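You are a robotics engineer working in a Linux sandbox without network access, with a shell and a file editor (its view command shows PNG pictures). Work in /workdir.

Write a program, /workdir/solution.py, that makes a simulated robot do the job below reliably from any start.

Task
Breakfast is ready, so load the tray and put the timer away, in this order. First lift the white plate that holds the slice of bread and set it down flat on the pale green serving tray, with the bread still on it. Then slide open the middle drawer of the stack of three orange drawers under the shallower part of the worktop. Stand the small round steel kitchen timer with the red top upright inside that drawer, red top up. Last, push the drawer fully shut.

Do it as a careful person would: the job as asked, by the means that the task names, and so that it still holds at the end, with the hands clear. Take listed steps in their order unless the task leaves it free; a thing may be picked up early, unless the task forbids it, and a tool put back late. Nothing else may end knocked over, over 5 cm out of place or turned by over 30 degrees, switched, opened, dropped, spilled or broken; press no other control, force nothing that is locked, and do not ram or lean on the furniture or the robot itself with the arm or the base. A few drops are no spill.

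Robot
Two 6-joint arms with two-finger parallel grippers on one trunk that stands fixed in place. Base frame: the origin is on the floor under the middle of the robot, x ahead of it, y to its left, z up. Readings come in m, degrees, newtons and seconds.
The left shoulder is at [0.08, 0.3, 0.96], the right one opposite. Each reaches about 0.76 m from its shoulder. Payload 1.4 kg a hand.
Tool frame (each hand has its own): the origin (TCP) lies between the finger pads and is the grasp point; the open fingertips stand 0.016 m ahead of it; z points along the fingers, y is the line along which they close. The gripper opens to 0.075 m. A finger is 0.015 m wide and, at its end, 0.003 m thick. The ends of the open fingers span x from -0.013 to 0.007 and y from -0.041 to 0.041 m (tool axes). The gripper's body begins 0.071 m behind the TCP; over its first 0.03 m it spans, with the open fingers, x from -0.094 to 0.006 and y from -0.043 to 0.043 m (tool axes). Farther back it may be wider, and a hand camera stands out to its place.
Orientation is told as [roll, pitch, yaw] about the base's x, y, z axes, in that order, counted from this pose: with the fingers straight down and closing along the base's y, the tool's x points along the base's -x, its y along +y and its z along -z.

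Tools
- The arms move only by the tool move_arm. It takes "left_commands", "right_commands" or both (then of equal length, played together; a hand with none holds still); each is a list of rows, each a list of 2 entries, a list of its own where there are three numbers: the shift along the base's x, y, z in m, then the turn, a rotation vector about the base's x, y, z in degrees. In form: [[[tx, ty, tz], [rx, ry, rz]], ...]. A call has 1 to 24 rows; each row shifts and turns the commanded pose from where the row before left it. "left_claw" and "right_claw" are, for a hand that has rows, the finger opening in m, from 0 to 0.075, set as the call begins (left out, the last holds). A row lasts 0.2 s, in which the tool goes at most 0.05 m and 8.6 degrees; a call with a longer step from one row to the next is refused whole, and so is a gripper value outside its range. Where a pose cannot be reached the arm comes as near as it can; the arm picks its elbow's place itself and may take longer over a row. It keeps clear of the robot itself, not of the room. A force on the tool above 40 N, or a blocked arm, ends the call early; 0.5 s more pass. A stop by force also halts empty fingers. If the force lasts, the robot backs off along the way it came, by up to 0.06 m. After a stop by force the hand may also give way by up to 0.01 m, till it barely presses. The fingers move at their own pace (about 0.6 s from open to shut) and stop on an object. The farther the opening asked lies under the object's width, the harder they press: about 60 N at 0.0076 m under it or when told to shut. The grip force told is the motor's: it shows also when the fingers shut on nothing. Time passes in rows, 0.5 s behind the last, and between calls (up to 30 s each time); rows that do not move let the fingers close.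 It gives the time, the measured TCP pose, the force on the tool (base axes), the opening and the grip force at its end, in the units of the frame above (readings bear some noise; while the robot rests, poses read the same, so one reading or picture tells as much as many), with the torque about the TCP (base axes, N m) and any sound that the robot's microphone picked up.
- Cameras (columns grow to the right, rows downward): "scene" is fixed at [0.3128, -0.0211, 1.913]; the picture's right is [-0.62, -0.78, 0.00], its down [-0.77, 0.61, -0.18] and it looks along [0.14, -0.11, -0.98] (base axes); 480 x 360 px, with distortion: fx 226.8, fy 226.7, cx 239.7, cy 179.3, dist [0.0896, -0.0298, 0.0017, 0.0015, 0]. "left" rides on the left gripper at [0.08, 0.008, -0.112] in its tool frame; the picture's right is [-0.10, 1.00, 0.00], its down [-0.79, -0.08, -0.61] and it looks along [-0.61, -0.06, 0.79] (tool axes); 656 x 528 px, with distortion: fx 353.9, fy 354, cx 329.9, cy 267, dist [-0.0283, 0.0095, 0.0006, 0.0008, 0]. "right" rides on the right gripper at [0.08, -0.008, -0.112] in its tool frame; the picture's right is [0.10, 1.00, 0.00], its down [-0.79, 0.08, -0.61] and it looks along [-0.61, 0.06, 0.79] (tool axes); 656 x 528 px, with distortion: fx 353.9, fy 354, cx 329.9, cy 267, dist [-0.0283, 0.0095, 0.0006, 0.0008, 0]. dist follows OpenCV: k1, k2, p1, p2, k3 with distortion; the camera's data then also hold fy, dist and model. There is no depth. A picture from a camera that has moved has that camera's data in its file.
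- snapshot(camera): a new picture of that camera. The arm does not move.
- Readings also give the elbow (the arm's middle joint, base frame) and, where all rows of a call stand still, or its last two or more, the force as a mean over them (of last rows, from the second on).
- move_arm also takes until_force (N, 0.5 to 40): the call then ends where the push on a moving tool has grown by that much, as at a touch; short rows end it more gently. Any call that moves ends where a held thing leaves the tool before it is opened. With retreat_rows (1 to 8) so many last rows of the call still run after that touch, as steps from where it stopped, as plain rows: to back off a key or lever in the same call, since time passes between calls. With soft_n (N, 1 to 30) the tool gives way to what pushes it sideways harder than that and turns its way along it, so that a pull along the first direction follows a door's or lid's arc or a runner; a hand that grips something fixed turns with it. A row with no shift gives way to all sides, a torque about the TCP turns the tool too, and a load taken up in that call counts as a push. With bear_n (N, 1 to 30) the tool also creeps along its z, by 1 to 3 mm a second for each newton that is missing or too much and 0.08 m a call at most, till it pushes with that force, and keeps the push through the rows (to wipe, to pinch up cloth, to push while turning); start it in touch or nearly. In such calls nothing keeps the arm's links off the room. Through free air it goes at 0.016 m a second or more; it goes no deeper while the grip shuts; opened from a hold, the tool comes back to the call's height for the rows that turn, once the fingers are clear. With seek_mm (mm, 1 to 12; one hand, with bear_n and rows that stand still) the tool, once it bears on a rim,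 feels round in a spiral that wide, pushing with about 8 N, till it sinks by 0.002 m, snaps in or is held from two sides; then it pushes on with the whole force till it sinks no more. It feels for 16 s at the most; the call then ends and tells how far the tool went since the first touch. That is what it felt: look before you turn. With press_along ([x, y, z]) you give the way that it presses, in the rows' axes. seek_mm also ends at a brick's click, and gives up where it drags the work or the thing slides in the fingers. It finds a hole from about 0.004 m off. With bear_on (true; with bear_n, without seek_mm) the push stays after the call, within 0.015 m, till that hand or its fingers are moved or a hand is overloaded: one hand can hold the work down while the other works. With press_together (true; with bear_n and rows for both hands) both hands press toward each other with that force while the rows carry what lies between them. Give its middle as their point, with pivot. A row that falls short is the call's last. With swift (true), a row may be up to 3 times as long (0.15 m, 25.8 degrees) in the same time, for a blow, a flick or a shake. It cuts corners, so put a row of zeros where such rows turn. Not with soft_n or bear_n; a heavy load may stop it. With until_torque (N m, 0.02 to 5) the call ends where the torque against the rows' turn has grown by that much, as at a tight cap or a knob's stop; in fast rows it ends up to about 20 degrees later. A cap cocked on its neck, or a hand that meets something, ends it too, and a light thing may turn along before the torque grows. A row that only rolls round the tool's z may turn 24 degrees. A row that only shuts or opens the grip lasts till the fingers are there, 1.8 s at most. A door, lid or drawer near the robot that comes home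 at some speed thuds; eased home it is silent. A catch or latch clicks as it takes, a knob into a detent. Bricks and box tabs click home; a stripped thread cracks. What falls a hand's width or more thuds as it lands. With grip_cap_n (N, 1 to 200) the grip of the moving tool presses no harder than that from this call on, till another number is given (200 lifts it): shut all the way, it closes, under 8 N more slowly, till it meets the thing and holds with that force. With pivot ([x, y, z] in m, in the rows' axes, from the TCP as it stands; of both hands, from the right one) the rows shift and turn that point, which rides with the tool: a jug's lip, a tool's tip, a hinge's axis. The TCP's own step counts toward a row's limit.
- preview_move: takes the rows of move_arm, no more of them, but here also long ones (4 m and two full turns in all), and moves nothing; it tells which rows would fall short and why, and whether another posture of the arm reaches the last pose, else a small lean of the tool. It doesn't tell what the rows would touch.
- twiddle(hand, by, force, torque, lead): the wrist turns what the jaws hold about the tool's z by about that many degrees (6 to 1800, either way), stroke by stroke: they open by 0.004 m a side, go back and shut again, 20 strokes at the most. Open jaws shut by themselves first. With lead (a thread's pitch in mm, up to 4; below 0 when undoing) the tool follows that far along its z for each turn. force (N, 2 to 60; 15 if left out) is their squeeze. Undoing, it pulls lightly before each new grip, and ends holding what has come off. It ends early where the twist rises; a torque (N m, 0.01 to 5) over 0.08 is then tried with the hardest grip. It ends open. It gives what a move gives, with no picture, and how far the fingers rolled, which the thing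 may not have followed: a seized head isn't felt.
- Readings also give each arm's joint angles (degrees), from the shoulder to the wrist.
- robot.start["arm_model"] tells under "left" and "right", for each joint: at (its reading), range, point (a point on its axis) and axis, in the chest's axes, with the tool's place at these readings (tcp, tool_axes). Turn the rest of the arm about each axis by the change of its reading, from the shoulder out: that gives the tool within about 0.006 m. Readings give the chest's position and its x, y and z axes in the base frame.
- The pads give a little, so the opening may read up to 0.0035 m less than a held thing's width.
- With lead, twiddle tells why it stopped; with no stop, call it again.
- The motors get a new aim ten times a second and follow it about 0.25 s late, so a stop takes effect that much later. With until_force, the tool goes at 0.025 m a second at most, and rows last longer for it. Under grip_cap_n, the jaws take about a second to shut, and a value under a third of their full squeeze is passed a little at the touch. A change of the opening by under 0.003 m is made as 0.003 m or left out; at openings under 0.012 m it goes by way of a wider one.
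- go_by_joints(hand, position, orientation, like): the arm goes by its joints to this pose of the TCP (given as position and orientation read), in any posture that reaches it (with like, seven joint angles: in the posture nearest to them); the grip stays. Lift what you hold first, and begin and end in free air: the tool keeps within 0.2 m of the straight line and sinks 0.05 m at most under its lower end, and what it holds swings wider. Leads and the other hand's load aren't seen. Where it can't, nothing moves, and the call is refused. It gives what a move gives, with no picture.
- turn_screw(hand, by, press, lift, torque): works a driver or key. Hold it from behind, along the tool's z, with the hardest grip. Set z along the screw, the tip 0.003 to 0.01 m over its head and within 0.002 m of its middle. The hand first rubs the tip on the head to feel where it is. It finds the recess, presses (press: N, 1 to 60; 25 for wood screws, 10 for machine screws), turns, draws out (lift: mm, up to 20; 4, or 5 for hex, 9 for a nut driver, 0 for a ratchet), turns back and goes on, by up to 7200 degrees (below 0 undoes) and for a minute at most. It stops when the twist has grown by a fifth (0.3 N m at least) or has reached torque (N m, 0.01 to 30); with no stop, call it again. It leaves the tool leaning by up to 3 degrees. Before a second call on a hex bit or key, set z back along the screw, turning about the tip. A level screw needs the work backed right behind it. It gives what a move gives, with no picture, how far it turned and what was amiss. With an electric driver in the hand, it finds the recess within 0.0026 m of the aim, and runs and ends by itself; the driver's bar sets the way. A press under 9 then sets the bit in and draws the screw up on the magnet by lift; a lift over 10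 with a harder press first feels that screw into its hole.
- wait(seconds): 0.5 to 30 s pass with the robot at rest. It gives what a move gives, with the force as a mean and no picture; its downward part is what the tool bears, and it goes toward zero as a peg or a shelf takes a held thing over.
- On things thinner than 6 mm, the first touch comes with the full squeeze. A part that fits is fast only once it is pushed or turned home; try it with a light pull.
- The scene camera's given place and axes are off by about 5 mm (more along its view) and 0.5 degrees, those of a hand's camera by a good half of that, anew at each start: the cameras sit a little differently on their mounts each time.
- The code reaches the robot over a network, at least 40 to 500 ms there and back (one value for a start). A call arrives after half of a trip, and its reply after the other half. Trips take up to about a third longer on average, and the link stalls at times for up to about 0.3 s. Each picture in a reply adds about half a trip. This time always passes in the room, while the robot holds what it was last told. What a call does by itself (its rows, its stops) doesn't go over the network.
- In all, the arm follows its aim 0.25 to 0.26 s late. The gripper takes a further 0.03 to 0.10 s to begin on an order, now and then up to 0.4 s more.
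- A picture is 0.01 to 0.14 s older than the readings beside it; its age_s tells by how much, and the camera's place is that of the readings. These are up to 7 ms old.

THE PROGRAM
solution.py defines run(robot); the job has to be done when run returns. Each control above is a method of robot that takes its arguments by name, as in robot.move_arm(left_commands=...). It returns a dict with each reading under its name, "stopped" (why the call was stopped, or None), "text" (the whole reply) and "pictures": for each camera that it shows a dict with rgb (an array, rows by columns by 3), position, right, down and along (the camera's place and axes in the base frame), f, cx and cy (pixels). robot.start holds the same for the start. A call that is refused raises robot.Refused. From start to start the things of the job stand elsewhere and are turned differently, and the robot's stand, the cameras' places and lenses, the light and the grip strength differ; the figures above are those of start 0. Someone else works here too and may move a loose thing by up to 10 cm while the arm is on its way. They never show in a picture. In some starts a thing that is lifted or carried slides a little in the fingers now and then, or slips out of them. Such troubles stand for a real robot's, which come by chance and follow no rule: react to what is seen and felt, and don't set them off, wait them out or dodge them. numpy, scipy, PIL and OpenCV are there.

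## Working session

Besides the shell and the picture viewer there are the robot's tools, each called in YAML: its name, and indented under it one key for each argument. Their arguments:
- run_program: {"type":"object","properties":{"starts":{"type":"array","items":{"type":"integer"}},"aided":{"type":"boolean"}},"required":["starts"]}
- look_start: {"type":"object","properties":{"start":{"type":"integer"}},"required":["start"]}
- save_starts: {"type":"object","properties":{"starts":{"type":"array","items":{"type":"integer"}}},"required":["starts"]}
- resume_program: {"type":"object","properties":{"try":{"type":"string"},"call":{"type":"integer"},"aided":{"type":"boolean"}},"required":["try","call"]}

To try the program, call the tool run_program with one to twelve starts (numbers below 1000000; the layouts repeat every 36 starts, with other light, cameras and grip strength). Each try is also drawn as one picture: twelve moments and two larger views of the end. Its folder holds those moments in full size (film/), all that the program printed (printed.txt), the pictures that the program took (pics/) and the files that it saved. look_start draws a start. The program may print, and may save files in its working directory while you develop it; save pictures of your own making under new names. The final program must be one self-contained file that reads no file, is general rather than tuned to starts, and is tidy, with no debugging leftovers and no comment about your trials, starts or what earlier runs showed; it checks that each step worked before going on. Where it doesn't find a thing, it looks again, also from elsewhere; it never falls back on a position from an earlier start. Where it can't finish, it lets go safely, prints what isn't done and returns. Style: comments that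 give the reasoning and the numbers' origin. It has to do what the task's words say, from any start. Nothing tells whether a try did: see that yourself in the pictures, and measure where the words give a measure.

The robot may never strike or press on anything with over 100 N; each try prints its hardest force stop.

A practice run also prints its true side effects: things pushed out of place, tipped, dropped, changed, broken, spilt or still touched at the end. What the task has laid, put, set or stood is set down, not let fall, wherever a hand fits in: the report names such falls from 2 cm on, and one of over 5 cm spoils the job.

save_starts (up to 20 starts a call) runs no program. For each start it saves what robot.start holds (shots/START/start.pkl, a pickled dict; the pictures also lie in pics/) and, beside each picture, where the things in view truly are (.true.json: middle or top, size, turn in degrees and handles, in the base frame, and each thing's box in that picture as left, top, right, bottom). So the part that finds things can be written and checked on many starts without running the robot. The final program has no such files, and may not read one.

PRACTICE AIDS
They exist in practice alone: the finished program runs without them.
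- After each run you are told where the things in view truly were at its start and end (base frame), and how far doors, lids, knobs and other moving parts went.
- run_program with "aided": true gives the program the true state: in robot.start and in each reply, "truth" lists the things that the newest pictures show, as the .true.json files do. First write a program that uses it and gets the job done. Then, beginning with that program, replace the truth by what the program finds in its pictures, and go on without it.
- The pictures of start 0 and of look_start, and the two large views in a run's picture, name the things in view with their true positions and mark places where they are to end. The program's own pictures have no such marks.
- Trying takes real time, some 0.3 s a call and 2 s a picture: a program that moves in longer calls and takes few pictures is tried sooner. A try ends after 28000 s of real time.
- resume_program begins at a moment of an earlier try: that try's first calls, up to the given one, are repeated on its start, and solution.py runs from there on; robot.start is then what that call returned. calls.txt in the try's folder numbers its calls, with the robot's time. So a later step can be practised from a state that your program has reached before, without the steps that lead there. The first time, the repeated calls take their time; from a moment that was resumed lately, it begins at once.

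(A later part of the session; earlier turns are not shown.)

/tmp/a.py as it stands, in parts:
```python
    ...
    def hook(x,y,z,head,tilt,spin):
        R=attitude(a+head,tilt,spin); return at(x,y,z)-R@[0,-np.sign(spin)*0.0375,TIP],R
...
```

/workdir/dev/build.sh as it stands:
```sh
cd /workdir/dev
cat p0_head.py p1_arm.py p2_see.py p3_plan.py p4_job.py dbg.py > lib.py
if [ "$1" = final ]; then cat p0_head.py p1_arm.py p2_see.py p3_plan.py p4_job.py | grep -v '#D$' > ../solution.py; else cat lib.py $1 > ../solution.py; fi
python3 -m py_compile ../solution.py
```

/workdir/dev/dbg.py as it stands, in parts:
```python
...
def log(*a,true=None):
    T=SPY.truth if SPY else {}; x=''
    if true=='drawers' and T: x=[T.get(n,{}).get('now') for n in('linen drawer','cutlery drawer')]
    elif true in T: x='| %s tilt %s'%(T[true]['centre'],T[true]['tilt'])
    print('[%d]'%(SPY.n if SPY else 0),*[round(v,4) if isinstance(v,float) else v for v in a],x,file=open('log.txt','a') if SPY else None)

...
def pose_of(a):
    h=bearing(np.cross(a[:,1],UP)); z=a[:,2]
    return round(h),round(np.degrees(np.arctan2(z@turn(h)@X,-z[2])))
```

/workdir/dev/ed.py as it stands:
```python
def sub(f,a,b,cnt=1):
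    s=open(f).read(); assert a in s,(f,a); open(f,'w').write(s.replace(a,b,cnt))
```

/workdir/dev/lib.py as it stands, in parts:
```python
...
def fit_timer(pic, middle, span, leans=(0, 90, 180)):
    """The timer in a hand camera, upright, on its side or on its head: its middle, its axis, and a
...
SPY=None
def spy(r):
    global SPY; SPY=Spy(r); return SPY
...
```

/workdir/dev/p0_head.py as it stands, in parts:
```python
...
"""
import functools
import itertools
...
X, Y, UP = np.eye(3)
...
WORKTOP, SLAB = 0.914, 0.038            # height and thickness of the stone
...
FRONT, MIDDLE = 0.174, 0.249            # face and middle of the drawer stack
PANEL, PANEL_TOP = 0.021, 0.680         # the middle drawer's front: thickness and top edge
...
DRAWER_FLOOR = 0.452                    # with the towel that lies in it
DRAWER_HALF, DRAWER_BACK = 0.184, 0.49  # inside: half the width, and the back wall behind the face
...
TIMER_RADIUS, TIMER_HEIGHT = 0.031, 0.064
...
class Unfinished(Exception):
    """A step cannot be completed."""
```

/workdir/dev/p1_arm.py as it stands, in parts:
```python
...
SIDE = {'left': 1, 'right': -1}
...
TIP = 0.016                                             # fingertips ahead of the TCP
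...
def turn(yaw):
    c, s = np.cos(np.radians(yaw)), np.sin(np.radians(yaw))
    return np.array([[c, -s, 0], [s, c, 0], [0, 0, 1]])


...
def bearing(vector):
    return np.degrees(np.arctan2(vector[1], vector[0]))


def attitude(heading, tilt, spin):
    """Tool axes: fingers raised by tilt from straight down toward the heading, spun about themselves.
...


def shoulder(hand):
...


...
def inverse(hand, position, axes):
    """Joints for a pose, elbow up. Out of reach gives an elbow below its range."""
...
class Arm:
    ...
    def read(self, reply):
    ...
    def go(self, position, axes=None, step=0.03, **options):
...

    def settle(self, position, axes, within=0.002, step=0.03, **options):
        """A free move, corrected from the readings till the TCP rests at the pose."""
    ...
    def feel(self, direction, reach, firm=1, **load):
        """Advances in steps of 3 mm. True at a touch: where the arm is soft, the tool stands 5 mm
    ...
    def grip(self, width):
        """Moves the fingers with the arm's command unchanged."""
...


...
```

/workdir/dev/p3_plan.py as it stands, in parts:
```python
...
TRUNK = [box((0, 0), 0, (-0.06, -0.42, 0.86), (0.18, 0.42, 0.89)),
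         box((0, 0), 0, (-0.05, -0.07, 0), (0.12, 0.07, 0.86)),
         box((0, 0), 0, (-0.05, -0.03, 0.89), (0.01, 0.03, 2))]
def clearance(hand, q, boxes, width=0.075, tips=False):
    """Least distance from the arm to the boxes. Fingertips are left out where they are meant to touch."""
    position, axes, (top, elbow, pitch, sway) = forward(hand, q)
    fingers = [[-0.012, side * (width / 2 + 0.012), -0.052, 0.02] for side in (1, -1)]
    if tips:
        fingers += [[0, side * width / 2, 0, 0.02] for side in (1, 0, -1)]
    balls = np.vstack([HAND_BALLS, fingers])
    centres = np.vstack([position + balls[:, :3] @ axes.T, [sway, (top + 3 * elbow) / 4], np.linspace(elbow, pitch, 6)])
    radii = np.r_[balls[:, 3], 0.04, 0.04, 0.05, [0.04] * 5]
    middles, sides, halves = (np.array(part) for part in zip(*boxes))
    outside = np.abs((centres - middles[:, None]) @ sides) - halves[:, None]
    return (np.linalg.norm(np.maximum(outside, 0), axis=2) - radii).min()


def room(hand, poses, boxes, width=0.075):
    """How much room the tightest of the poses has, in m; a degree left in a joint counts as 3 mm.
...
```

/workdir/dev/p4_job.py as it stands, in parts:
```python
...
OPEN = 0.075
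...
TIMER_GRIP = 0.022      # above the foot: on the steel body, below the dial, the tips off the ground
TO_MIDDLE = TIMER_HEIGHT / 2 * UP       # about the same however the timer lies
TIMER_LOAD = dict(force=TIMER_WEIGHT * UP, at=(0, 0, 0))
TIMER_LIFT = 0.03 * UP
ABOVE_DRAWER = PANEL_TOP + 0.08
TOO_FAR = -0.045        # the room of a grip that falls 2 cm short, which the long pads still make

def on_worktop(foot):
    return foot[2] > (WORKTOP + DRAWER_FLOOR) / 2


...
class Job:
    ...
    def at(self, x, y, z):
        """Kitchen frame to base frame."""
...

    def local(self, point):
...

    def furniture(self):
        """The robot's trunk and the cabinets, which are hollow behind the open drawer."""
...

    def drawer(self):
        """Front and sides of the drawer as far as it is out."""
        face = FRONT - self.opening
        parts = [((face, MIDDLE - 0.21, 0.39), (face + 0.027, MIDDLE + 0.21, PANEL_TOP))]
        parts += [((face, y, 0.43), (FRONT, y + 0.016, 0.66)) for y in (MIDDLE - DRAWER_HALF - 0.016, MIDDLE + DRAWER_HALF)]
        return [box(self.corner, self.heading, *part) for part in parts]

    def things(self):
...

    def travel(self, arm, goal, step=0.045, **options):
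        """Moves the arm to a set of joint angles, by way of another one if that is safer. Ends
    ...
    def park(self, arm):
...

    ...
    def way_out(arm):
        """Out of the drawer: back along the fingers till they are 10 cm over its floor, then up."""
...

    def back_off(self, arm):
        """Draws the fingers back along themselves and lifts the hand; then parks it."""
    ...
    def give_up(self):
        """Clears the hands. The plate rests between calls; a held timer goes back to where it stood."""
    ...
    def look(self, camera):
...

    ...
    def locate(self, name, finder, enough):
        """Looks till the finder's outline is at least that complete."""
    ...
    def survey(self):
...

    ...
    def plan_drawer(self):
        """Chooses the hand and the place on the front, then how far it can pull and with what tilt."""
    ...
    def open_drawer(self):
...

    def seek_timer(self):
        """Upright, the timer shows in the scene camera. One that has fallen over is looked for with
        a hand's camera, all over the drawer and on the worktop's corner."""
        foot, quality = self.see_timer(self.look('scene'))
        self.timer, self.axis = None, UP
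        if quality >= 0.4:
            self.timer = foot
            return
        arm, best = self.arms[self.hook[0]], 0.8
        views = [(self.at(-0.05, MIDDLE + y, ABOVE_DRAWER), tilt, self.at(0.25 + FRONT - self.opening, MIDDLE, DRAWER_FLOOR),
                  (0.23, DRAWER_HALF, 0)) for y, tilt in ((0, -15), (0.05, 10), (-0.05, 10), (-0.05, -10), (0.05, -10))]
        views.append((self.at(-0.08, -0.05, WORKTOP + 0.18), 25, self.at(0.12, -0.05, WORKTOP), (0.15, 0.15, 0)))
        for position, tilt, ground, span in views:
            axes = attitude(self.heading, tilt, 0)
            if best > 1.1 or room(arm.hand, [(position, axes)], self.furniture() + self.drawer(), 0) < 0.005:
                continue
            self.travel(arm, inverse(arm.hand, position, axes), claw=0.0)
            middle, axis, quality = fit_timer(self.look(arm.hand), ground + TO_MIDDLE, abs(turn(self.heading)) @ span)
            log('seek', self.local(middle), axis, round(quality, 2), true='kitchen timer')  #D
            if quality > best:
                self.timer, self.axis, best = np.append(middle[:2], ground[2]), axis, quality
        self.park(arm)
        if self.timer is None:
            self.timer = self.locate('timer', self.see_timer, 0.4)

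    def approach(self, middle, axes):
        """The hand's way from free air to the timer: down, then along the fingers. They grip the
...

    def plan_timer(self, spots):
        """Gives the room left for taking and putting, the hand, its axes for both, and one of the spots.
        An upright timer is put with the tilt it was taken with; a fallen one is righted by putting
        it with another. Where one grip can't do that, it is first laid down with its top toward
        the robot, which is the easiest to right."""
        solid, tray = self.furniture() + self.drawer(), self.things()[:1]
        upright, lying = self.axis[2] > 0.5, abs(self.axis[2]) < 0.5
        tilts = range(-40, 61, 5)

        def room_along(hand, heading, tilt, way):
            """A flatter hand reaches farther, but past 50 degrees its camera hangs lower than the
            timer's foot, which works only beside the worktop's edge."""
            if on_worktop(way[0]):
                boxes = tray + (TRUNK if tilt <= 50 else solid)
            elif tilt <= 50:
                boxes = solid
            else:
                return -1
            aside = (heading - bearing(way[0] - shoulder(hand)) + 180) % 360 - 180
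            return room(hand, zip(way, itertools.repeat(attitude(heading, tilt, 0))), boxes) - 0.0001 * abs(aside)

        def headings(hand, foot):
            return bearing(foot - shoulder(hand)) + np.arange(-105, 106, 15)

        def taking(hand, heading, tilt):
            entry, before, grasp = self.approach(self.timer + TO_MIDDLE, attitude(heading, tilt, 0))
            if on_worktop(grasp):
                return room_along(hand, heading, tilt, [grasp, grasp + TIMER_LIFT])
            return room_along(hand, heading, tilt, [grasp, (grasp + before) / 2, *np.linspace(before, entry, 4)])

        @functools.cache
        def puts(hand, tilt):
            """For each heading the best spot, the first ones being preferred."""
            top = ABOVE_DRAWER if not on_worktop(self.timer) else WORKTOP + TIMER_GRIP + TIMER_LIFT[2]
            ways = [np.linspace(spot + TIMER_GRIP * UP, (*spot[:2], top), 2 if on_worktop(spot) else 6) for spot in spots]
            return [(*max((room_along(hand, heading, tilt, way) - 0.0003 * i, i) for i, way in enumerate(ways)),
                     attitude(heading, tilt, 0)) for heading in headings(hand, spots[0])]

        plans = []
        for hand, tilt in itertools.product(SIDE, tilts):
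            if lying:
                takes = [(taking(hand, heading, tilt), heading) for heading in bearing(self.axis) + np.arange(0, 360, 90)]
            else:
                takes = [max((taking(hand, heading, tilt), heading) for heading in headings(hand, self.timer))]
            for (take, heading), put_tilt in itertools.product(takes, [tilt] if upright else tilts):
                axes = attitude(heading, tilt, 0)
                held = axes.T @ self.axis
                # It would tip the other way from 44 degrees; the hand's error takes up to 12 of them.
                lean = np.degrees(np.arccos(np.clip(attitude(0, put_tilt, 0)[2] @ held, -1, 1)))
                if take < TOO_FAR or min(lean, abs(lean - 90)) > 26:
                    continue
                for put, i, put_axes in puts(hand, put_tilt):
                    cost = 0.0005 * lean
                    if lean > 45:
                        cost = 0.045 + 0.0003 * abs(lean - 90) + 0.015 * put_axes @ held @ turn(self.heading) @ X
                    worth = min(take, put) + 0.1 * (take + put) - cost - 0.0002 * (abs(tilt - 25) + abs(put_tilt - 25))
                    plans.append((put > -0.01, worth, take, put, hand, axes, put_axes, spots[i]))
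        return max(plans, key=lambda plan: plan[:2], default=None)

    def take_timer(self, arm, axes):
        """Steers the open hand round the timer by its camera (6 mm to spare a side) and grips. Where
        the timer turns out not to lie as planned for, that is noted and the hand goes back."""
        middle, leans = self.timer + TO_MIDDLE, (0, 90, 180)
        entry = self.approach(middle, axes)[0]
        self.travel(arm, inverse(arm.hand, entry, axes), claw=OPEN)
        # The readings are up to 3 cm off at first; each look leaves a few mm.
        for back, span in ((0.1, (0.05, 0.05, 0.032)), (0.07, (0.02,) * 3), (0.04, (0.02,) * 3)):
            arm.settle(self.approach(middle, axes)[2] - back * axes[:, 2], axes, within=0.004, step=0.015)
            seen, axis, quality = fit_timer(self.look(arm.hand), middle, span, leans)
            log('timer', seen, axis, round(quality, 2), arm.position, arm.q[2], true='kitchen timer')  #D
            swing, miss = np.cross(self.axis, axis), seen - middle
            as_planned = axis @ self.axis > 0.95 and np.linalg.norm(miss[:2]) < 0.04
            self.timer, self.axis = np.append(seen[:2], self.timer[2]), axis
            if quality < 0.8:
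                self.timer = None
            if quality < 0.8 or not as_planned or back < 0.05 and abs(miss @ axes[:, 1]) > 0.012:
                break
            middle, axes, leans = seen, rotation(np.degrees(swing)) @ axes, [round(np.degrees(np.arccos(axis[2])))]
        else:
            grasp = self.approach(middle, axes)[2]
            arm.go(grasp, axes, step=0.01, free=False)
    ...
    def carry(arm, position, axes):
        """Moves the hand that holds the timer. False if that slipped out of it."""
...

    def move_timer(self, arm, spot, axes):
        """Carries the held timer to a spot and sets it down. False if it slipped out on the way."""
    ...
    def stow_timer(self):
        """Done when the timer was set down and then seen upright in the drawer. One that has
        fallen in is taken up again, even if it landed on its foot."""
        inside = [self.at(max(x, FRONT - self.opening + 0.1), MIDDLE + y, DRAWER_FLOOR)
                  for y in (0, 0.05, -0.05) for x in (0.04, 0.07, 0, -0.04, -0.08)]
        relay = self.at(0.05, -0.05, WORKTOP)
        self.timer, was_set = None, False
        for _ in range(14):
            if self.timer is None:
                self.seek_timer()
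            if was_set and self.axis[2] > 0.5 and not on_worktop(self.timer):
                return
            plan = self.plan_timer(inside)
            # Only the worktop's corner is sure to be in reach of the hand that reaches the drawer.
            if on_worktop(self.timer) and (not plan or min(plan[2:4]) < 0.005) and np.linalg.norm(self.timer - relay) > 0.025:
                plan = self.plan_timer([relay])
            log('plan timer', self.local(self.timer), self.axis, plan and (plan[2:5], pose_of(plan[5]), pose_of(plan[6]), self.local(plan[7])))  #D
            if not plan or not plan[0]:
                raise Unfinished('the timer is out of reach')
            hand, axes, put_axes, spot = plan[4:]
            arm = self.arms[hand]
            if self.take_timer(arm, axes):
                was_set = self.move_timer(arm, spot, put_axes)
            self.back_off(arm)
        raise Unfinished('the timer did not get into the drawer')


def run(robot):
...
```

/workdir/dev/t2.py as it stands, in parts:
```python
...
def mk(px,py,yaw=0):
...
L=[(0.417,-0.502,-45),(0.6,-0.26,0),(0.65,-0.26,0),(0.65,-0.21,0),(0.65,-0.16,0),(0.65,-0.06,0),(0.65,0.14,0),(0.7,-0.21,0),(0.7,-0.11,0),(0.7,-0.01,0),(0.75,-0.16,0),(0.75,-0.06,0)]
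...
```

```bash
cd /workdir/dev; cat > /tmp/e.py <<'E'
from ed import sub
s=open('p4_job.py').read()
a=s.index('    def plan_timer('); b=s.index('    def take_timer(')
s=s[:a]+'''    def plan_timer(self, spots):
        """The best way to take the timer and put it on one of the spots, or None. An upright timer
        is put with the tilt it was taken with; a fallen one is righted by putting it with another.
        Where one grip can't do that, it is first laid down so that the next one can."""
        solid, tray = self.furniture() + self.drawer(wall=0.1), self.things()[:1]
        # A flatter hand reaches farther, but past 50 degrees its camera hangs lower than the
        # timer's foot, which works only beside the worktop's edge. Past -35 its body does.
        tilts = range(-35, 61 if on_worktop(spots[0]) else 51, 5)

        def room_along(hand, heading, tilt, way):
            boxes = tray + TRUNK if on_worktop(way[0]) and tilt <= 50 else tray + solid
            aside = (heading - bearing(way[0] - shoulder(hand)) + 180) % 360 - 180
            return room(hand, zip(way, itertools.repeat(attitude(heading, tilt, 0))), boxes) - 0.0001 * abs(aside)

        def taking(hand, heading, tilt):
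            entry, before, grasp = self.approach(self.timer + TO_MIDDLE, attitude(heading, tilt, 0))
            if on_worktop(grasp):
                return room_along(hand, heading, tilt, [grasp, grasp + TIMER_LIFT]), heading
            return room_along(hand, heading, tilt, [grasp, (grasp + before) / 2, *np.linspace(before, entry, 4)]), heading

        @functools.cache
        def over_spot(hand, yaw, tilt, i):
            top = WORKTOP + TIMER_GRIP + TIMER_LIFT[2] if on_worktop(self.timer) else ABOVE_DRAWER
            way = np.linspace(spots[i] + TIMER_GRIP * UP, (*spots[i][:2], top), 2 if on_worktop(spots[i]) else 6)
            return room_along(hand, self.heading + yaw, tilt, way) - 0.0003 * i

        @functools.cache
        def putting(hand, tilt, swing):
            """For a timer that is laid down, swing is the next grip's heading from this one's."""
            return max((over_spot(hand, yaw, tilt, i) if swing is None else
                        min(over_spot(hand, yaw, tilt, i), over_spot(hand, (yaw + swing) % 360, 45, i)), yaw, i)
                       for yaw in range(0, 360, 15) for i in range(len(spots)))

        plans = []
        for hand, tilt in itertools.product(SIDE, tilts):
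            if abs(self.axis[2]) < 0.5:
                takes = [taking(hand, bearing(self.axis) + yaw, tilt) for yaw in range(0, 360, 90)]
            else:
                takes = [max(taking(hand, self.heading + yaw, tilt) for yaw in range(0, 360, 15))]
            for (take, heading), put_tilt in itertools.product(takes, [tilt] if self.axis[2] > 0.5 else tilts):
                axis = attitude(0, put_tilt, 0) @ attitude(heading, tilt, 0).T @ self.axis
                lean = np.degrees(np.arccos(np.clip(axis[2], -1, 1)))
                # Let go, it tips back from up to 44 degrees; the hand's errors take 12 of them.
                if take < TOO_FAR or min(lean, abs(lean - 90)) > 26:
                    continue
                put, yaw, i = putting(hand, put_tilt, None if lean < 45 else round(bearing(-axis)))
                worth = (min(take, put) + 0.1 * (take + put) - 0.0004 * min(lean, abs(lean - 90))
                         - 0.0001 * (abs(tilt - 25) + abs(put_tilt - 25)))
                plan = Plan(take, put, self.arms[hand], attitude(heading, tilt, 0),
                            attitude(self.heading + yaw, put_tilt, 0), spots[i])
                if put > -0.012:
                    plans.append(((lean < 45 and take > 0, worth), plan))
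        return max(plans, key=lambda entry: entry[0], default=(None, None))[1]

    def drag_timer(self, goal):
        """Against a wall the timer leaves no room for the open hand. The shut fingertips press on
        its top and roll or slide it 7 cm toward the goal. False if they can't reach it."""
        boxes = self.furniture() + self.drawer(wall=0.1)

        def way(foot, axes):
            touch = foot + TIMER_HEIGHT * UP - TIP * axes[:, 2]
            before = touch - 0.07 * axes[:, 2] + 0.02 * UP
            return touch, *np.linspace(before, (*before[:2], ABOVE_DRAWER), 3)

        choices = [(hand, attitude(self.heading + yaw, tilt, spin)) for hand in SIDE for yaw in range(0, 360, 20)
                   for tilt in range(10, 61, 10) for spin in range(0, 360, 45)]
        rooms = [room(hand, zip(way(self.timer, axes), itertools.repeat(axes)), boxes, 0) + 0.01 * -axes[2, 2]
                 for hand, axes in choices]
        hand, axes = choices[np.argmax(rooms)]
        log('plan drag', max(rooms), hand, axes[:, 2], axes[:, 0])  #D
        if max(rooms) < -0.02:
            return False
        arm = self.arms[hand]
        _, before, _, entry = way(self.timer, axes)
        self.travel(arm, inverse(hand, entry, axes), claw=0.0)
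        arm.settle(before, axes, within=0.004, step=0.015)
        middle, _, quality = fit_timer(self.look(hand), self.timer + TO_MIDDLE, (0.05, 0.05, 0.032))
        log('drag from', middle, round(quality, 2), true='kitchen timer')  #D
        if quality > 0.8:
            toward = (goal - self.timer) / np.linalg.norm(goal - self.timer)
            arm.settle(way(middle - TO_MIDDLE, axes)[0] + 0.02 * UP - 0.005 * toward, axes, within=0.004, step=0.01)
            if arm.feel(-UP, 0.045):
                log('drag touch', arm.position, true='kitchen timer')  #D
                arm.go(arm.position + 0.07 * toward, axes, step=0.005, free=False, force=1.5 * toward - 3 * UP)
                log('dragged', arm.position, true='kitchen timer')  #D
            arm.go(arm.position + 0.04 * UP, axes, step=0.015, free=False)
        self.back_off(arm)
        self.timer = None
        return True

'''+s[b:]
a=s.index('            plan = self.plan_timer(inside)'); b=s.index("        raise Unfinished('the timer did not get into")
s=s[:a]+'''            plan = self.plan_timer(inside)
            log('plan timer', self.local(self.timer), self.axis, show(self, plan))  #D
            if not on_worktop(self.timer):
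                if (not plan or plan.taking < -0.005) and self.drag_timer(inside[0]):
                    continue
            # Only the worktop's corner is sure to be in reach of the hand that reaches the drawer.
            elif (not plan or min(plan.taking, plan.putting) < 0.005) and np.linalg.norm(self.timer - relay) > 0.025:
                plan = self.plan_timer([relay])
                log('plan relay', show(self, plan))  #D
            if not plan:
                raise Unfinished('the timer is out of reach')
            if self.take_timer(plan.arm, plan.axes):
                was_set = self.move_timer(plan.arm, plan.spot, plan.put_axes)
            self.back_off(plan.arm)
'''+s[b:]
open('p4_job.py','w').write(s)
sub('p4_job.py','''    def drawer(self):
        """Front and sides of the drawer as far as it is out."""
        face = FRONT - self.opening
        parts = [((face, MIDDLE - 0.21, 0.39), (face + 0.027, MIDDLE + 0.21, PANEL_TOP))]
        parts += [((face, y, 0.43), (FRONT, y + 0.016, 0.66)) for y in (MIDDLE - DRAWER_HALF - 0.016, MIDDLE + DRAWER_HALF)]
''','''    def drawer(self, wall=0.027):
        """Front and sides of the drawer as far as it is out. Walls made thicker outward keep a
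        plan from straddling them."""
        x, right, left = FRONT - self.opening + 0.027, MIDDLE - DRAWER_HALF, MIDDLE + DRAWER_HALF
        parts = [((x - wall, right - wall, 0.39), (x, left + wall, PANEL_TOP)),
                 ((x, right - wall, 0.39), (FRONT, right, 0.66)), ((x, left, 0.39), (FRONT, left + wall, 0.66))]
''')
sub('p4_job.py',"\n\ndef on_worktop(","\n# The room left at both ends, the arm, its hand's axes at both, and where the timer is to stand.\nPlan = collections.namedtuple('Plan', 'taking putting arm axes put_axes spot')\n\n\ndef on_worktop(")
sub('p0_head.py','import functools','import collections\nimport functools')
sub('p3_plan.py',"    return (np.linalg.norm(np.maximum(outside, 0), axis=2) - radii).min()","    return (np.linalg.norm(np.maximum(outside, 0), axis=2) + np.minimum(outside.max(2), 0) - radii).min()")
sub('p4_job.py',"self.timer, self.axis, best = np.append(middle[:2], ground[2]), axis, quality","self.timer, self.axis, best = self.under(middle), axis, quality")
sub('p4_job.py',"self.timer, self.axis = np.append(seen[:2], self.timer[2]), axis","self.timer, self.axis = self.under(seen), axis")
sub('p4_job.py',"    def seek_timer(self):",'''    def under(self, middle):
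        """The ground under the timer. A hand's camera is 2 cm off at times, but the drawer's walls hold it."""
        if on_worktop(middle):
            return np.append(middle[:2], WORKTOP)
        x, y, _ = self.local(middle)
        leeway = DRAWER_HALF - TIMER_RADIUS
        return self.at(max(x, FRONT - self.opening + 0.027 + TIMER_RADIUS), np.clip(y, MIDDLE - leeway, MIDDLE + leeway), DRAWER_FLOOR)

    def seek_timer(self):''')
open('dbg.py','a').write('''
def show(j,p):
    if not p: return 'none'
    a=p.put_axes@p.axes.T@j.axis; h=getattr(p.arm,'hand',p.arm)
    return ('%d/%d %s%s>%s l%d%s'%(1000*p.taking,1000*p.putting,h[0],pose_of(p.axes),pose_of(p.put_axes),round(np.degrees(np.arccos(min(1,a[2])))),'@%d'%(bearing(a)-j.heading) if a[2]<0.7 else '')).replace(', ',',')
''')
E
PYTHONPATH=. python3 /tmp/e.py; bash build.sh; cat > t13.py <<'E'
from t2 import *
def inside(j): return [j.at(max(x, FRONT - j.opening + 0.1), MIDDLE + y, DRAWER_FLOOR) for y in (0, 0.05, -0.05) for x in (0.04, 0.07, 0, -0.04, -0.08)]
if __name__=='__main__':
  for px,py,yaw in L[int(sys.argv[1])::2]:
    j=mk(px,py,yaw); j.plan_drawer(); j.opening=j.pull-0.01; j.axis=UP; t0=time.time()
    out=[show(j,j.plan_timer(inside(j)))]
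    j.timer=j.at(-0.02,MIDDLE,DRAWER_FLOOR); j.axis=-UP
    for k in range(3):
        p=j.plan_timer(inside(j)); out.append(show(j,p))
        if not p: break
        a=p.put_axes@p.axes.T@j.axis; out[-1]+=str(j.local(p.spot)[:2].round(2))
        if a[2]>0.7: break
        j.timer=p.spot; j.axis=turn(bearing(a))@X
    print((px,py),j.hook[0][0],' | '.join(out),'%.0fs'%(time.time()-t0),flush=True)
E
(python3 t13.py 0 > /tmp/a & python3 t13.py 1 > /tmp/b; wait); cat /tmp/a /tmp/b
```

```text
(0.417, -0.502) r 39/31 r(0,35)>(-15,35) l0 | none 13s
(0.65, -0.26) l 38/37 l(-45,50)>(-45,50) l0 | 12/6 l(60,-25)>(-120,40) l115@-120[0.   0.25] | 23/37 l(-120,-15)>(-45,50) l25[0.07 0.25] 41s
(0.65, -0.16) l 39/38 l(-45,40)>(0,40) l0 | 13/9 l(60,-25)>(-105,40) l115@-105[0.   0.25] | 30/35 l(-105,-15)>(-45,50) l25[0.07 0.25] 41s
(0.65, 0.14) l 39/38 l(-15,25)>(45,25) l0 | -11/-2 l(-75,-30)>(-60,35) l115@-59[-0.04  0.25] | 29/35 l(-60,-20)>(45,50) l20[0.07 0.25] 38s
(0.7, -0.11) l 39/39 l(-30,40)>(0,40) l0 | 8/7 l(-120,-25)>(-90,45) l110@-90[-0.04  0.25] | 30/36 l(-90,-15)>(-30,50) l25[0.07 0.25] 33s
(0.75, -0.16) l 15/21 l(-30,50)>(60,50) l0 | 0/-1 l(-120,-30)>(90,40) l110@90[-0.08  0.25] | 1/28 l(-90,20)>(75,20) l90@-105[-0.04  0.3 ] | 26/30 l(-105,-20)>(-60,45) l25[0.   0.25] 38s
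(0.6, -0.26) l 39/32 l(-45,45)>(-75,45) l0 | 12/8 l(60,-25)>(75,40) l115@75[0.04 0.25] | 30/31 l(75,-15)>(-75,50) l25[0.07 0.2 ] 48s
(0.65, -0.21) l 39/38 l(-45,45)>(-30,45) l0 | 13/12 l(60,-25)>(-105,45) l110@-105[0.   0.25] | 30/36 l(-105,-15)>(-45,50) l25[0.07 0.25] 38s
(0.65, -0.06) l 39/38 l(-30,30)>(0,30) l0 | 14/8 l(-60,-25)>(-90,40) l115@-90[0.   0.25] | 30/35 l(-90,-15)>(45,50) l25[0.07 0.25] 45s
(0.7, -0.21) l 33/35 l(-45,50)>(-45,50) l0 | 17/12 l(-120,-20)>(-105,45) l115@-105[-0.04  0.25] | 30/35 l(-105,-15)>(-45,50) l25[0.07 0.25] 27s
(0.7, -0.01) l 39/39 l(-30,30)>(15,30) l0 | 10/10 l(120,-25)>(-75,50) l105@-75[-0.04  0.25] | 31/36 l(-75,-15)>(45,50) l25[0.07 0.25] 35s
(0.75, -0.06) l 39/30 l(-30,45)>(-60,45) l0 | -1/-1 l(120,-30)>(90,50) l100@90[-0.08  0.25] | 0/23 l(90,-25)>(-75,50) l15[-0.04  0.2 ] 26s
```

```bash
cd /workdir/dev; python3 - <<'E'
from ed import sub
sub('p4_job.py',"""                # Let go, it tips back from up to 44 degrees; the hand's errors take 12 of them.
                if take < TOO_FAR or min(lean, abs(lean - 90)) > 26:
""","""                # Let go, it tips back from up to 44 degrees; the hand's errors take 12 of them.
                if take < TOO_FAR or lean > 26 and abs(lean - 90) > 31:
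""")
sub('p4_job.py',"0.0004 * min(lean, abs(lean - 90))","0.0008 * min(lean, abs(lean - 90))")
E
cat > h2.py <<'E'

EPISODES = 3
def tt(job):
    t = SPY.truth['kitchen timer']; return '%s tilt %d' % (job.local(np.array(t['centre'])).round(3), t['tilt'])
def drop(job, rng):
    inside = [job.at(x, MIDDLE, DRAWER_FLOOR) for x in (0.04, 0, -0.04)]
    job.timer = None
    for _ in range(4):
        if job.timer is None: job.seek_timer()
        plan = job.plan_timer(inside); arm = plan.arm
        if job.take_timer(arm, plan.axes): break
        job.back_off(arm)
    axes = arm.axes
    way = [arm.position + TIMER_LIFT] if on_worktop(arm.position) else job.way_out(arm)
    if all(job.carry(arm, p, axes) for p in way):
        boxes = job.furniture() + job.drawer()
        for _ in range(200):
            p = job.at(rng.uniform(FRONT - job.opening + 0.07, 0.03), MIDDLE + rng.uniform(-0.14, 0.14), max(0.76, way[-1][2]))
            a = attitude(job.heading + rng.uniform(-90, 90), rng.uniform(-20, 75), rng.uniform(-50, 50))
            if room(arm.hand, [(p, a)], boxes) > 0.03 and (a @ axes.T)[2, 2] < 0.85: break
        job.travel(arm, inverse(arm.hand, p, a), step=0.02, **TIMER_LOAD)
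        arm.grip(OPEN)
    job.park(arm)
def run(robot):
    robot = spy(robot)
    rng = np.random.default_rng(int(robot.start['pictures']['scene']['rgb'].sum()))
    job = Job(robot); job.survey()
    job.tray = job.locate('tray', job.see_tray, 0.35)
    job.timer = job.locate('timer', job.see_timer, 0.4)
    job.open_drawer()
    for k in range(EPISODES):
        try:
            drop(job, rng); job.look('scene'); log('DROPPED', tt(job))
            job.stow_timer(); log('RESULT ok', tt(job))
        except (Unfinished, robot.Refused) as e:
            log('RESULT FAIL', e, tt(job)); job.give_up(); break
E
bash build.sh h2.py
```

```text
(no output)
```

run_program:
  starts: [4036,4037]
  aided: true

```text
start 4036: the program ran to its end; ended at 692 s after 309 calls; force stops 0; side effects: timer was dropped, not set down; kitchen timer was let fall 5 cm into its place; picture: runs/048_start4036/film.png
truly, at the start (base frame, m): side plate middle [0.65, -0.26, 0.924], turned -90.0 degrees; serving tray top [0.643, -0.574, 0.917], turned 5.0 degrees; linen drawer middle [0.813, 0.142, 0.535], slid to 0.0 (shut 0.0, open 0.4); kitchen timer middle [0.495, -0.16, 0.931], turned -90.0 degrees; dial middle [0.495, -0.16, 0.962], turned to 0.0 degrees (shut 0.0, open 355.0); slice of bread middle [0.649, -0.26, 0.927]; disposal switch middle [0.63, 0.433, 0.77], turned to -7.0 degrees (shut -7.0, open 7.0); utensil drawer middle [0.657, -0.383, 0.767], slid to 0.0 (shut 0.0, open 0.4); serving tray middle [0.643, -0.574, 0.923], turned 4.0 degrees
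truly, at the end (base frame, m): side plate middle [0.65, -0.26, 0.924], turned -90.0 degrees; serving tray top [0.643, -0.574, 0.917], turned 5.0 degrees; linen drawer middle [0.488, 0.142, 0.535], slid to 0.3245 (shut 0.0, open 0.4); kitchen timer middle [0.436, 0.152, 0.47], turned 150.0 degrees; inside of the linen drawer top [0.535, 0.142, 0.449], turned -90.0 degrees
truly, parts that move: linen drawer slides from 0 (shut) to 400 (open) mm: 0 at the start, 0 to 324.5 on the way, 324.5 at the end; dial turns from 0 (shut) to 355 (open) degrees: 0 at the start, 0 to 1 on the way, 0 at the end; disposal switch turns from -7 (shut) to 7 (open) degrees: -7 at the start, -7 to -7 on the way, -7 at the end; utensil drawer slides from 0 (shut) to 400 (open) mm: 0 at the start, 0 to 0 on the way, 0 at the end; cutlery drawer slides from 0 (shut) to 400 (open) mm: 0 at the start, 0 to 0 on the way, -0 at the end; pan drawer slides from 0 (shut) to 400 (open) mm: 0 at the start, 0 to 0 on the way, 0 at the end; crockery cabinet door turns from 0 (shut) to 105 (open) degrees: 0 at the start, 0 to 0 on the way, 0 at the end

start 4037: the program ran to its end; ended at 540 s after 306 calls; force stops 0; side effects: none; picture: runs/048_start4037/film.png
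truly, at the start (base frame, m): side plate middle [0.75, -0.06, 0.924], turned -90.0 degrees; serving tray top [0.75, -0.387, 0.917], turned 8.0 degrees; linen drawer middle [0.913, 0.342, 0.535], slid to 0.0 (shut 0.0, open 0.4); kitchen timer middle [0.595, 0.04, 0.931], turned -90.0 degrees; dial middle [0.595, 0.04, 0.962], turned to 0.0 degrees (shut 0.0, open 355.0); serving tray middle [0.75, -0.387, 0.923], turned 7.0 degrees; utensil drawer middle [0.757, -0.183, 0.767], slid to 0.0 (shut 0.0, open 0.4); slice of bread middle [0.749, -0.06, 0.927]
truly, at the end (base frame, m): side plate middle [0.75, -0.06, 0.924], turned -90.0 degrees; serving tray top [0.75, -0.387, 0.917], turned 8.0 degrees; linen drawer middle [0.531, 0.342, 0.535], slid to 0.3821 (shut 0.0, open 0.4); kitchen timer middle [0.524, 0.347, 0.47], turned -65.0 degrees; inside of the linen drawer top [0.578, 0.342, 0.449], turned -90.0 degrees
truly, parts that move: linen drawer slides from 0 (shut) to 400 (open) mm: 0 at the start, 0 to 382.1 on the way, 382.1 at the end; dial turns from 0 (shut) to 355 (open) degrees: 0 at the start, 0 to 1.6 on the way, 0 at the end; utensil drawer slides from 0 (shut) to 400 (open) mm: 0 at the start, 0 to 0 on the way, 0 at the end; disposal switch turns from -7 (shut) to 7 (open) degrees: -7 at the start, -7 to -7 on the way, -7 at the end; cutlery drawer slides from 0 (shut) to 400 (open) mm: 0 at the start, 0 to 0 on the way, -0 at the end; pan drawer slides from 0 (shut) to 400 (open) mm: 0 at the start, 0 to 0 on the way, 0 at the end; crockery cabinet door turns from 0 (shut) to 105 (open) degrees: 0 at the start, 0 to 0 on the way, 0 at the end
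```

```bash
cd /workdir/dev; for r in 048_start4036 048_start4037; do echo == $r; sed -n '/DROPPED/,$p' ../runs/$r/log.txt | grep -E 'DROP|RESULT|plan|seek|STOP|TXT|grip|floor|let go|off|drag' | cut -c1-150; done
```

```text
== 048_start4036
[98] DROPPED [-0.006  0.189  0.482] tilt 89 
[101] seek [-0.0139  0.1898  0.4715] [-0.4654  0.8851  0.    ] 1.53 | [0.424, 0.088, 0.482] tilt 89
[103] plan timer [-0.0139  0.1898  0.452 ] [-0.4654  0.8851  0.    ] 5/24 l(-62,30)>(90,-35) l25 
[112] grip 0.0614 [0.4173 0.0841 0.4851] | [0.423, 0.087, 0.482] tilt 89
[138] floor [0.44   0.0901 0.4836] True | [0.442, 0.089, 0.479] tilt 25
[140] let go [0.4423 0.0893 0.484 ] | [0.445, 0.099, 0.47] tilt 0
[142] off [0.4411 0.0996 0.7608] | [0.445, 0.099, 0.47] tilt 0
[145] RESULT ok [0.015 0.2   0.47 ] tilt 0 
[158] grip 0.0605 [0.4447 0.0892 0.4719] | [0.448, 0.1, 0.47] tilt 0
[164] TXT heard: thud 
[168] DROPPED [-0.021  0.158  0.471] tilt 2 
[169] plan timer [-0.0391  0.1671  0.452 ] [0. 0. 1.] 26/39 l(-120,35)>(-15,35) l0 
[187] grip 0.0605 [0.4013 0.0457 0.4733] | [0.411, 0.056, 0.47] tilt 2
[217] floor [0.5165 0.1437 0.4739] True | [0.508, 0.148, 0.47] tilt 3
[219] let go [0.5186 0.1428 0.4731] | [0.51, 0.147, 0.47] tilt 0
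[221] off [0.5043 0.1445 0.7584] | [0.51, 0.147, 0.47] tilt 0
[225] RESULT ok [0.079 0.248 0.47 ] tilt 0 
[236] grip 0.0607 [0.5085 0.1403 0.471 ] | [0.509, 0.146, 0.47] tilt 0
[241] TXT heard: thud, thud 
[244] DROPPED [-0.031  0.29   0.471] tilt 3 
[245] plan timer [-0.0464  0.2993  0.452 ] [0. 0. 1.] 25/31 l(-60,-15)>(60,-15) l0 
[257] grip 0.0614 [0.3959 0.1829 0.4713] | [0.399, 0.189, 0.471] tilt 3
[258] STOP stopped in row 7 (left hand): the held thing left the tool; the commanded pose is now the measured one 
[263] plan timer [-0.0372  0.2684  0.452 ] [0. 0. 1.] 31/32 l(-60,-10)>(45,-10) l0 
[272] grip 0.0616 [0.4017 0.1595 0.4732] | [0.409, 0.157, 0.47] tilt 2
[301] floor [0.4302 0.1487 0.4742] True | [0.433, 0.152, 0.47] tilt 1
[303] let go [0.4323 0.1487 0.475 ] | [0.437, 0.151, 0.47] tilt 0
[305] off [0.4351 0.1502 0.7617] | [0.436, 0.152, 0.47] tilt 0
[309] RESULT ok [0.005 0.253 0.47 ] tilt 0 
== 048_start4037
[88] DROPPED [-0.055  0.1    0.466] tilt 0 
[91] seek [-0.053   0.0893  0.4755] [0. 0. 1.] 2.83 | [0.494, 0.197, 0.466] tilt 0
[93] plan timer [-0.053  0.096  0.452] [0. 0. 1.] 20/33 l(-90,50)>(60,50) l0 
[104] grip 0.061 [0.4901 0.1934 0.4662] | [0.494, 0.197, 0.468] tilt 5
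[136] floor [0.5562 0.4005 0.4667] True | [0.551, 0.395, 0.47] tilt 1
[138] let go [0.5599 0.401  0.4675] | [0.553, 0.396, 0.47] tilt 0
[140] off [0.5523 0.3909 0.7613] | [0.553, 0.396, 0.47] tilt 0
[143] RESULT ok [0.003 0.3   0.47 ] tilt 0 
[153] grip 0.061 [0.5547 0.3976 0.4678] | [0.553, 0.396, 0.47] tilt 0
[158] TXT heard: thud 
[161] DROPPED [-0.04   0.177  0.482] tilt 88 
[162] plan timer [-0.0391  0.152   0.452 ] [0. 0. 1.] 32/36 l(-75,30)>(30,30) l0 
[171] plan timer [-0.042   0.1643  0.452 ] [ 0.467  -0.8842  0.    ] 20/31 l(28,5)>(-45,25) l90@-135 
[185] grip 0.0616 [0.5147 0.2628 0.4762] | [0.509, 0.276, 0.482] tilt 88
[214] floor [0.5604 0.3447 0.4739] True | [0.573, 0.355, 0.484] tilt 93
[216] let go [0.5635 0.3457 0.4744] | [0.582, 0.345, 0.483] tilt 90
[218] off [0.5615 0.3532 0.758 ] | [0.582, 0.345, 0.483] tilt 90
[222] RESULT ok [0.033 0.249 0.483] tilt 90 
[241] grip 0.061 [0.5825 0.3437 0.4797] | [0.583, 0.345, 0.483] tilt 90
[246] TXT heard: thud 
[249] DROPPED [-0.124  0.267  0.471] tilt 1 
[250] plan timer [-0.1206  0.2688  0.452 ] [0. 0. 1.] 6/27 l(60,-15)>(-105,-15) l0 
[265] grip 0.0614 [0.4298 0.3604 0.4796] | [0.429, 0.36, 0.471] tilt 1
[298] floor [0.5195 0.3493 0.4766] True | [0.523, 0.347, 0.47] tilt 3
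[300] let go [0.52   0.35   0.4753] | [0.524, 0.347, 0.47] tilt 0
[302] off [0.5167 0.3475 0.7578] | [0.524, 0.347, 0.47] tilt 0
[306] RESULT ok [-0.025  0.251  0.47 ] tilt 0 
```

```bash
cd /workdir/dev; ls; wc -l p*.py h2.py; cat build.sh
```

```text
an4.py
an5.py
bak1
base.py
build.sh
data.py
dbg.py
e1.py
e2.py
e3.py
e4.py
e5.py
e6.py
e7.py
e8.py
e9.py
ed.py
fd.py
fit2.py
fit3.py
h1.py
h2.py
lib.py
mont.py
p0_head.py
p1_arm.py
p2_see.py
p3_plan.py
p4_job.py
plot.py
r1.py
reach.py
rp.py
see.py
side.py
sm.sh
t1.py
t10.py
t11.py
t12.py
t13.py
t14.py
t2.py
t3.py
t4.py
t5.py
t6.py
t7.py
t8.py
t9.py
tall.sh
tsee.py
   38 p0_head.py
  241 p1_arm.py
  238 p2_see.py
   47 p3_plan.py
  775 p4_job.py
   12 plot.py
   36 h2.py
 1387 total
cd /workdir/dev
cat p0_head.py p1_arm.py p2_see.py p3_plan.py p4_job.py dbg.py > lib.py
if [ "$1" = final ]; then cat p0_head.py p1_arm.py p2_see.py p3_plan.py p4_job.py | grep -v '#D$' > ../solution.py; else cat lib.py $1 > ../solution.py; fi
python3 -m py_compile ../solution.py
```

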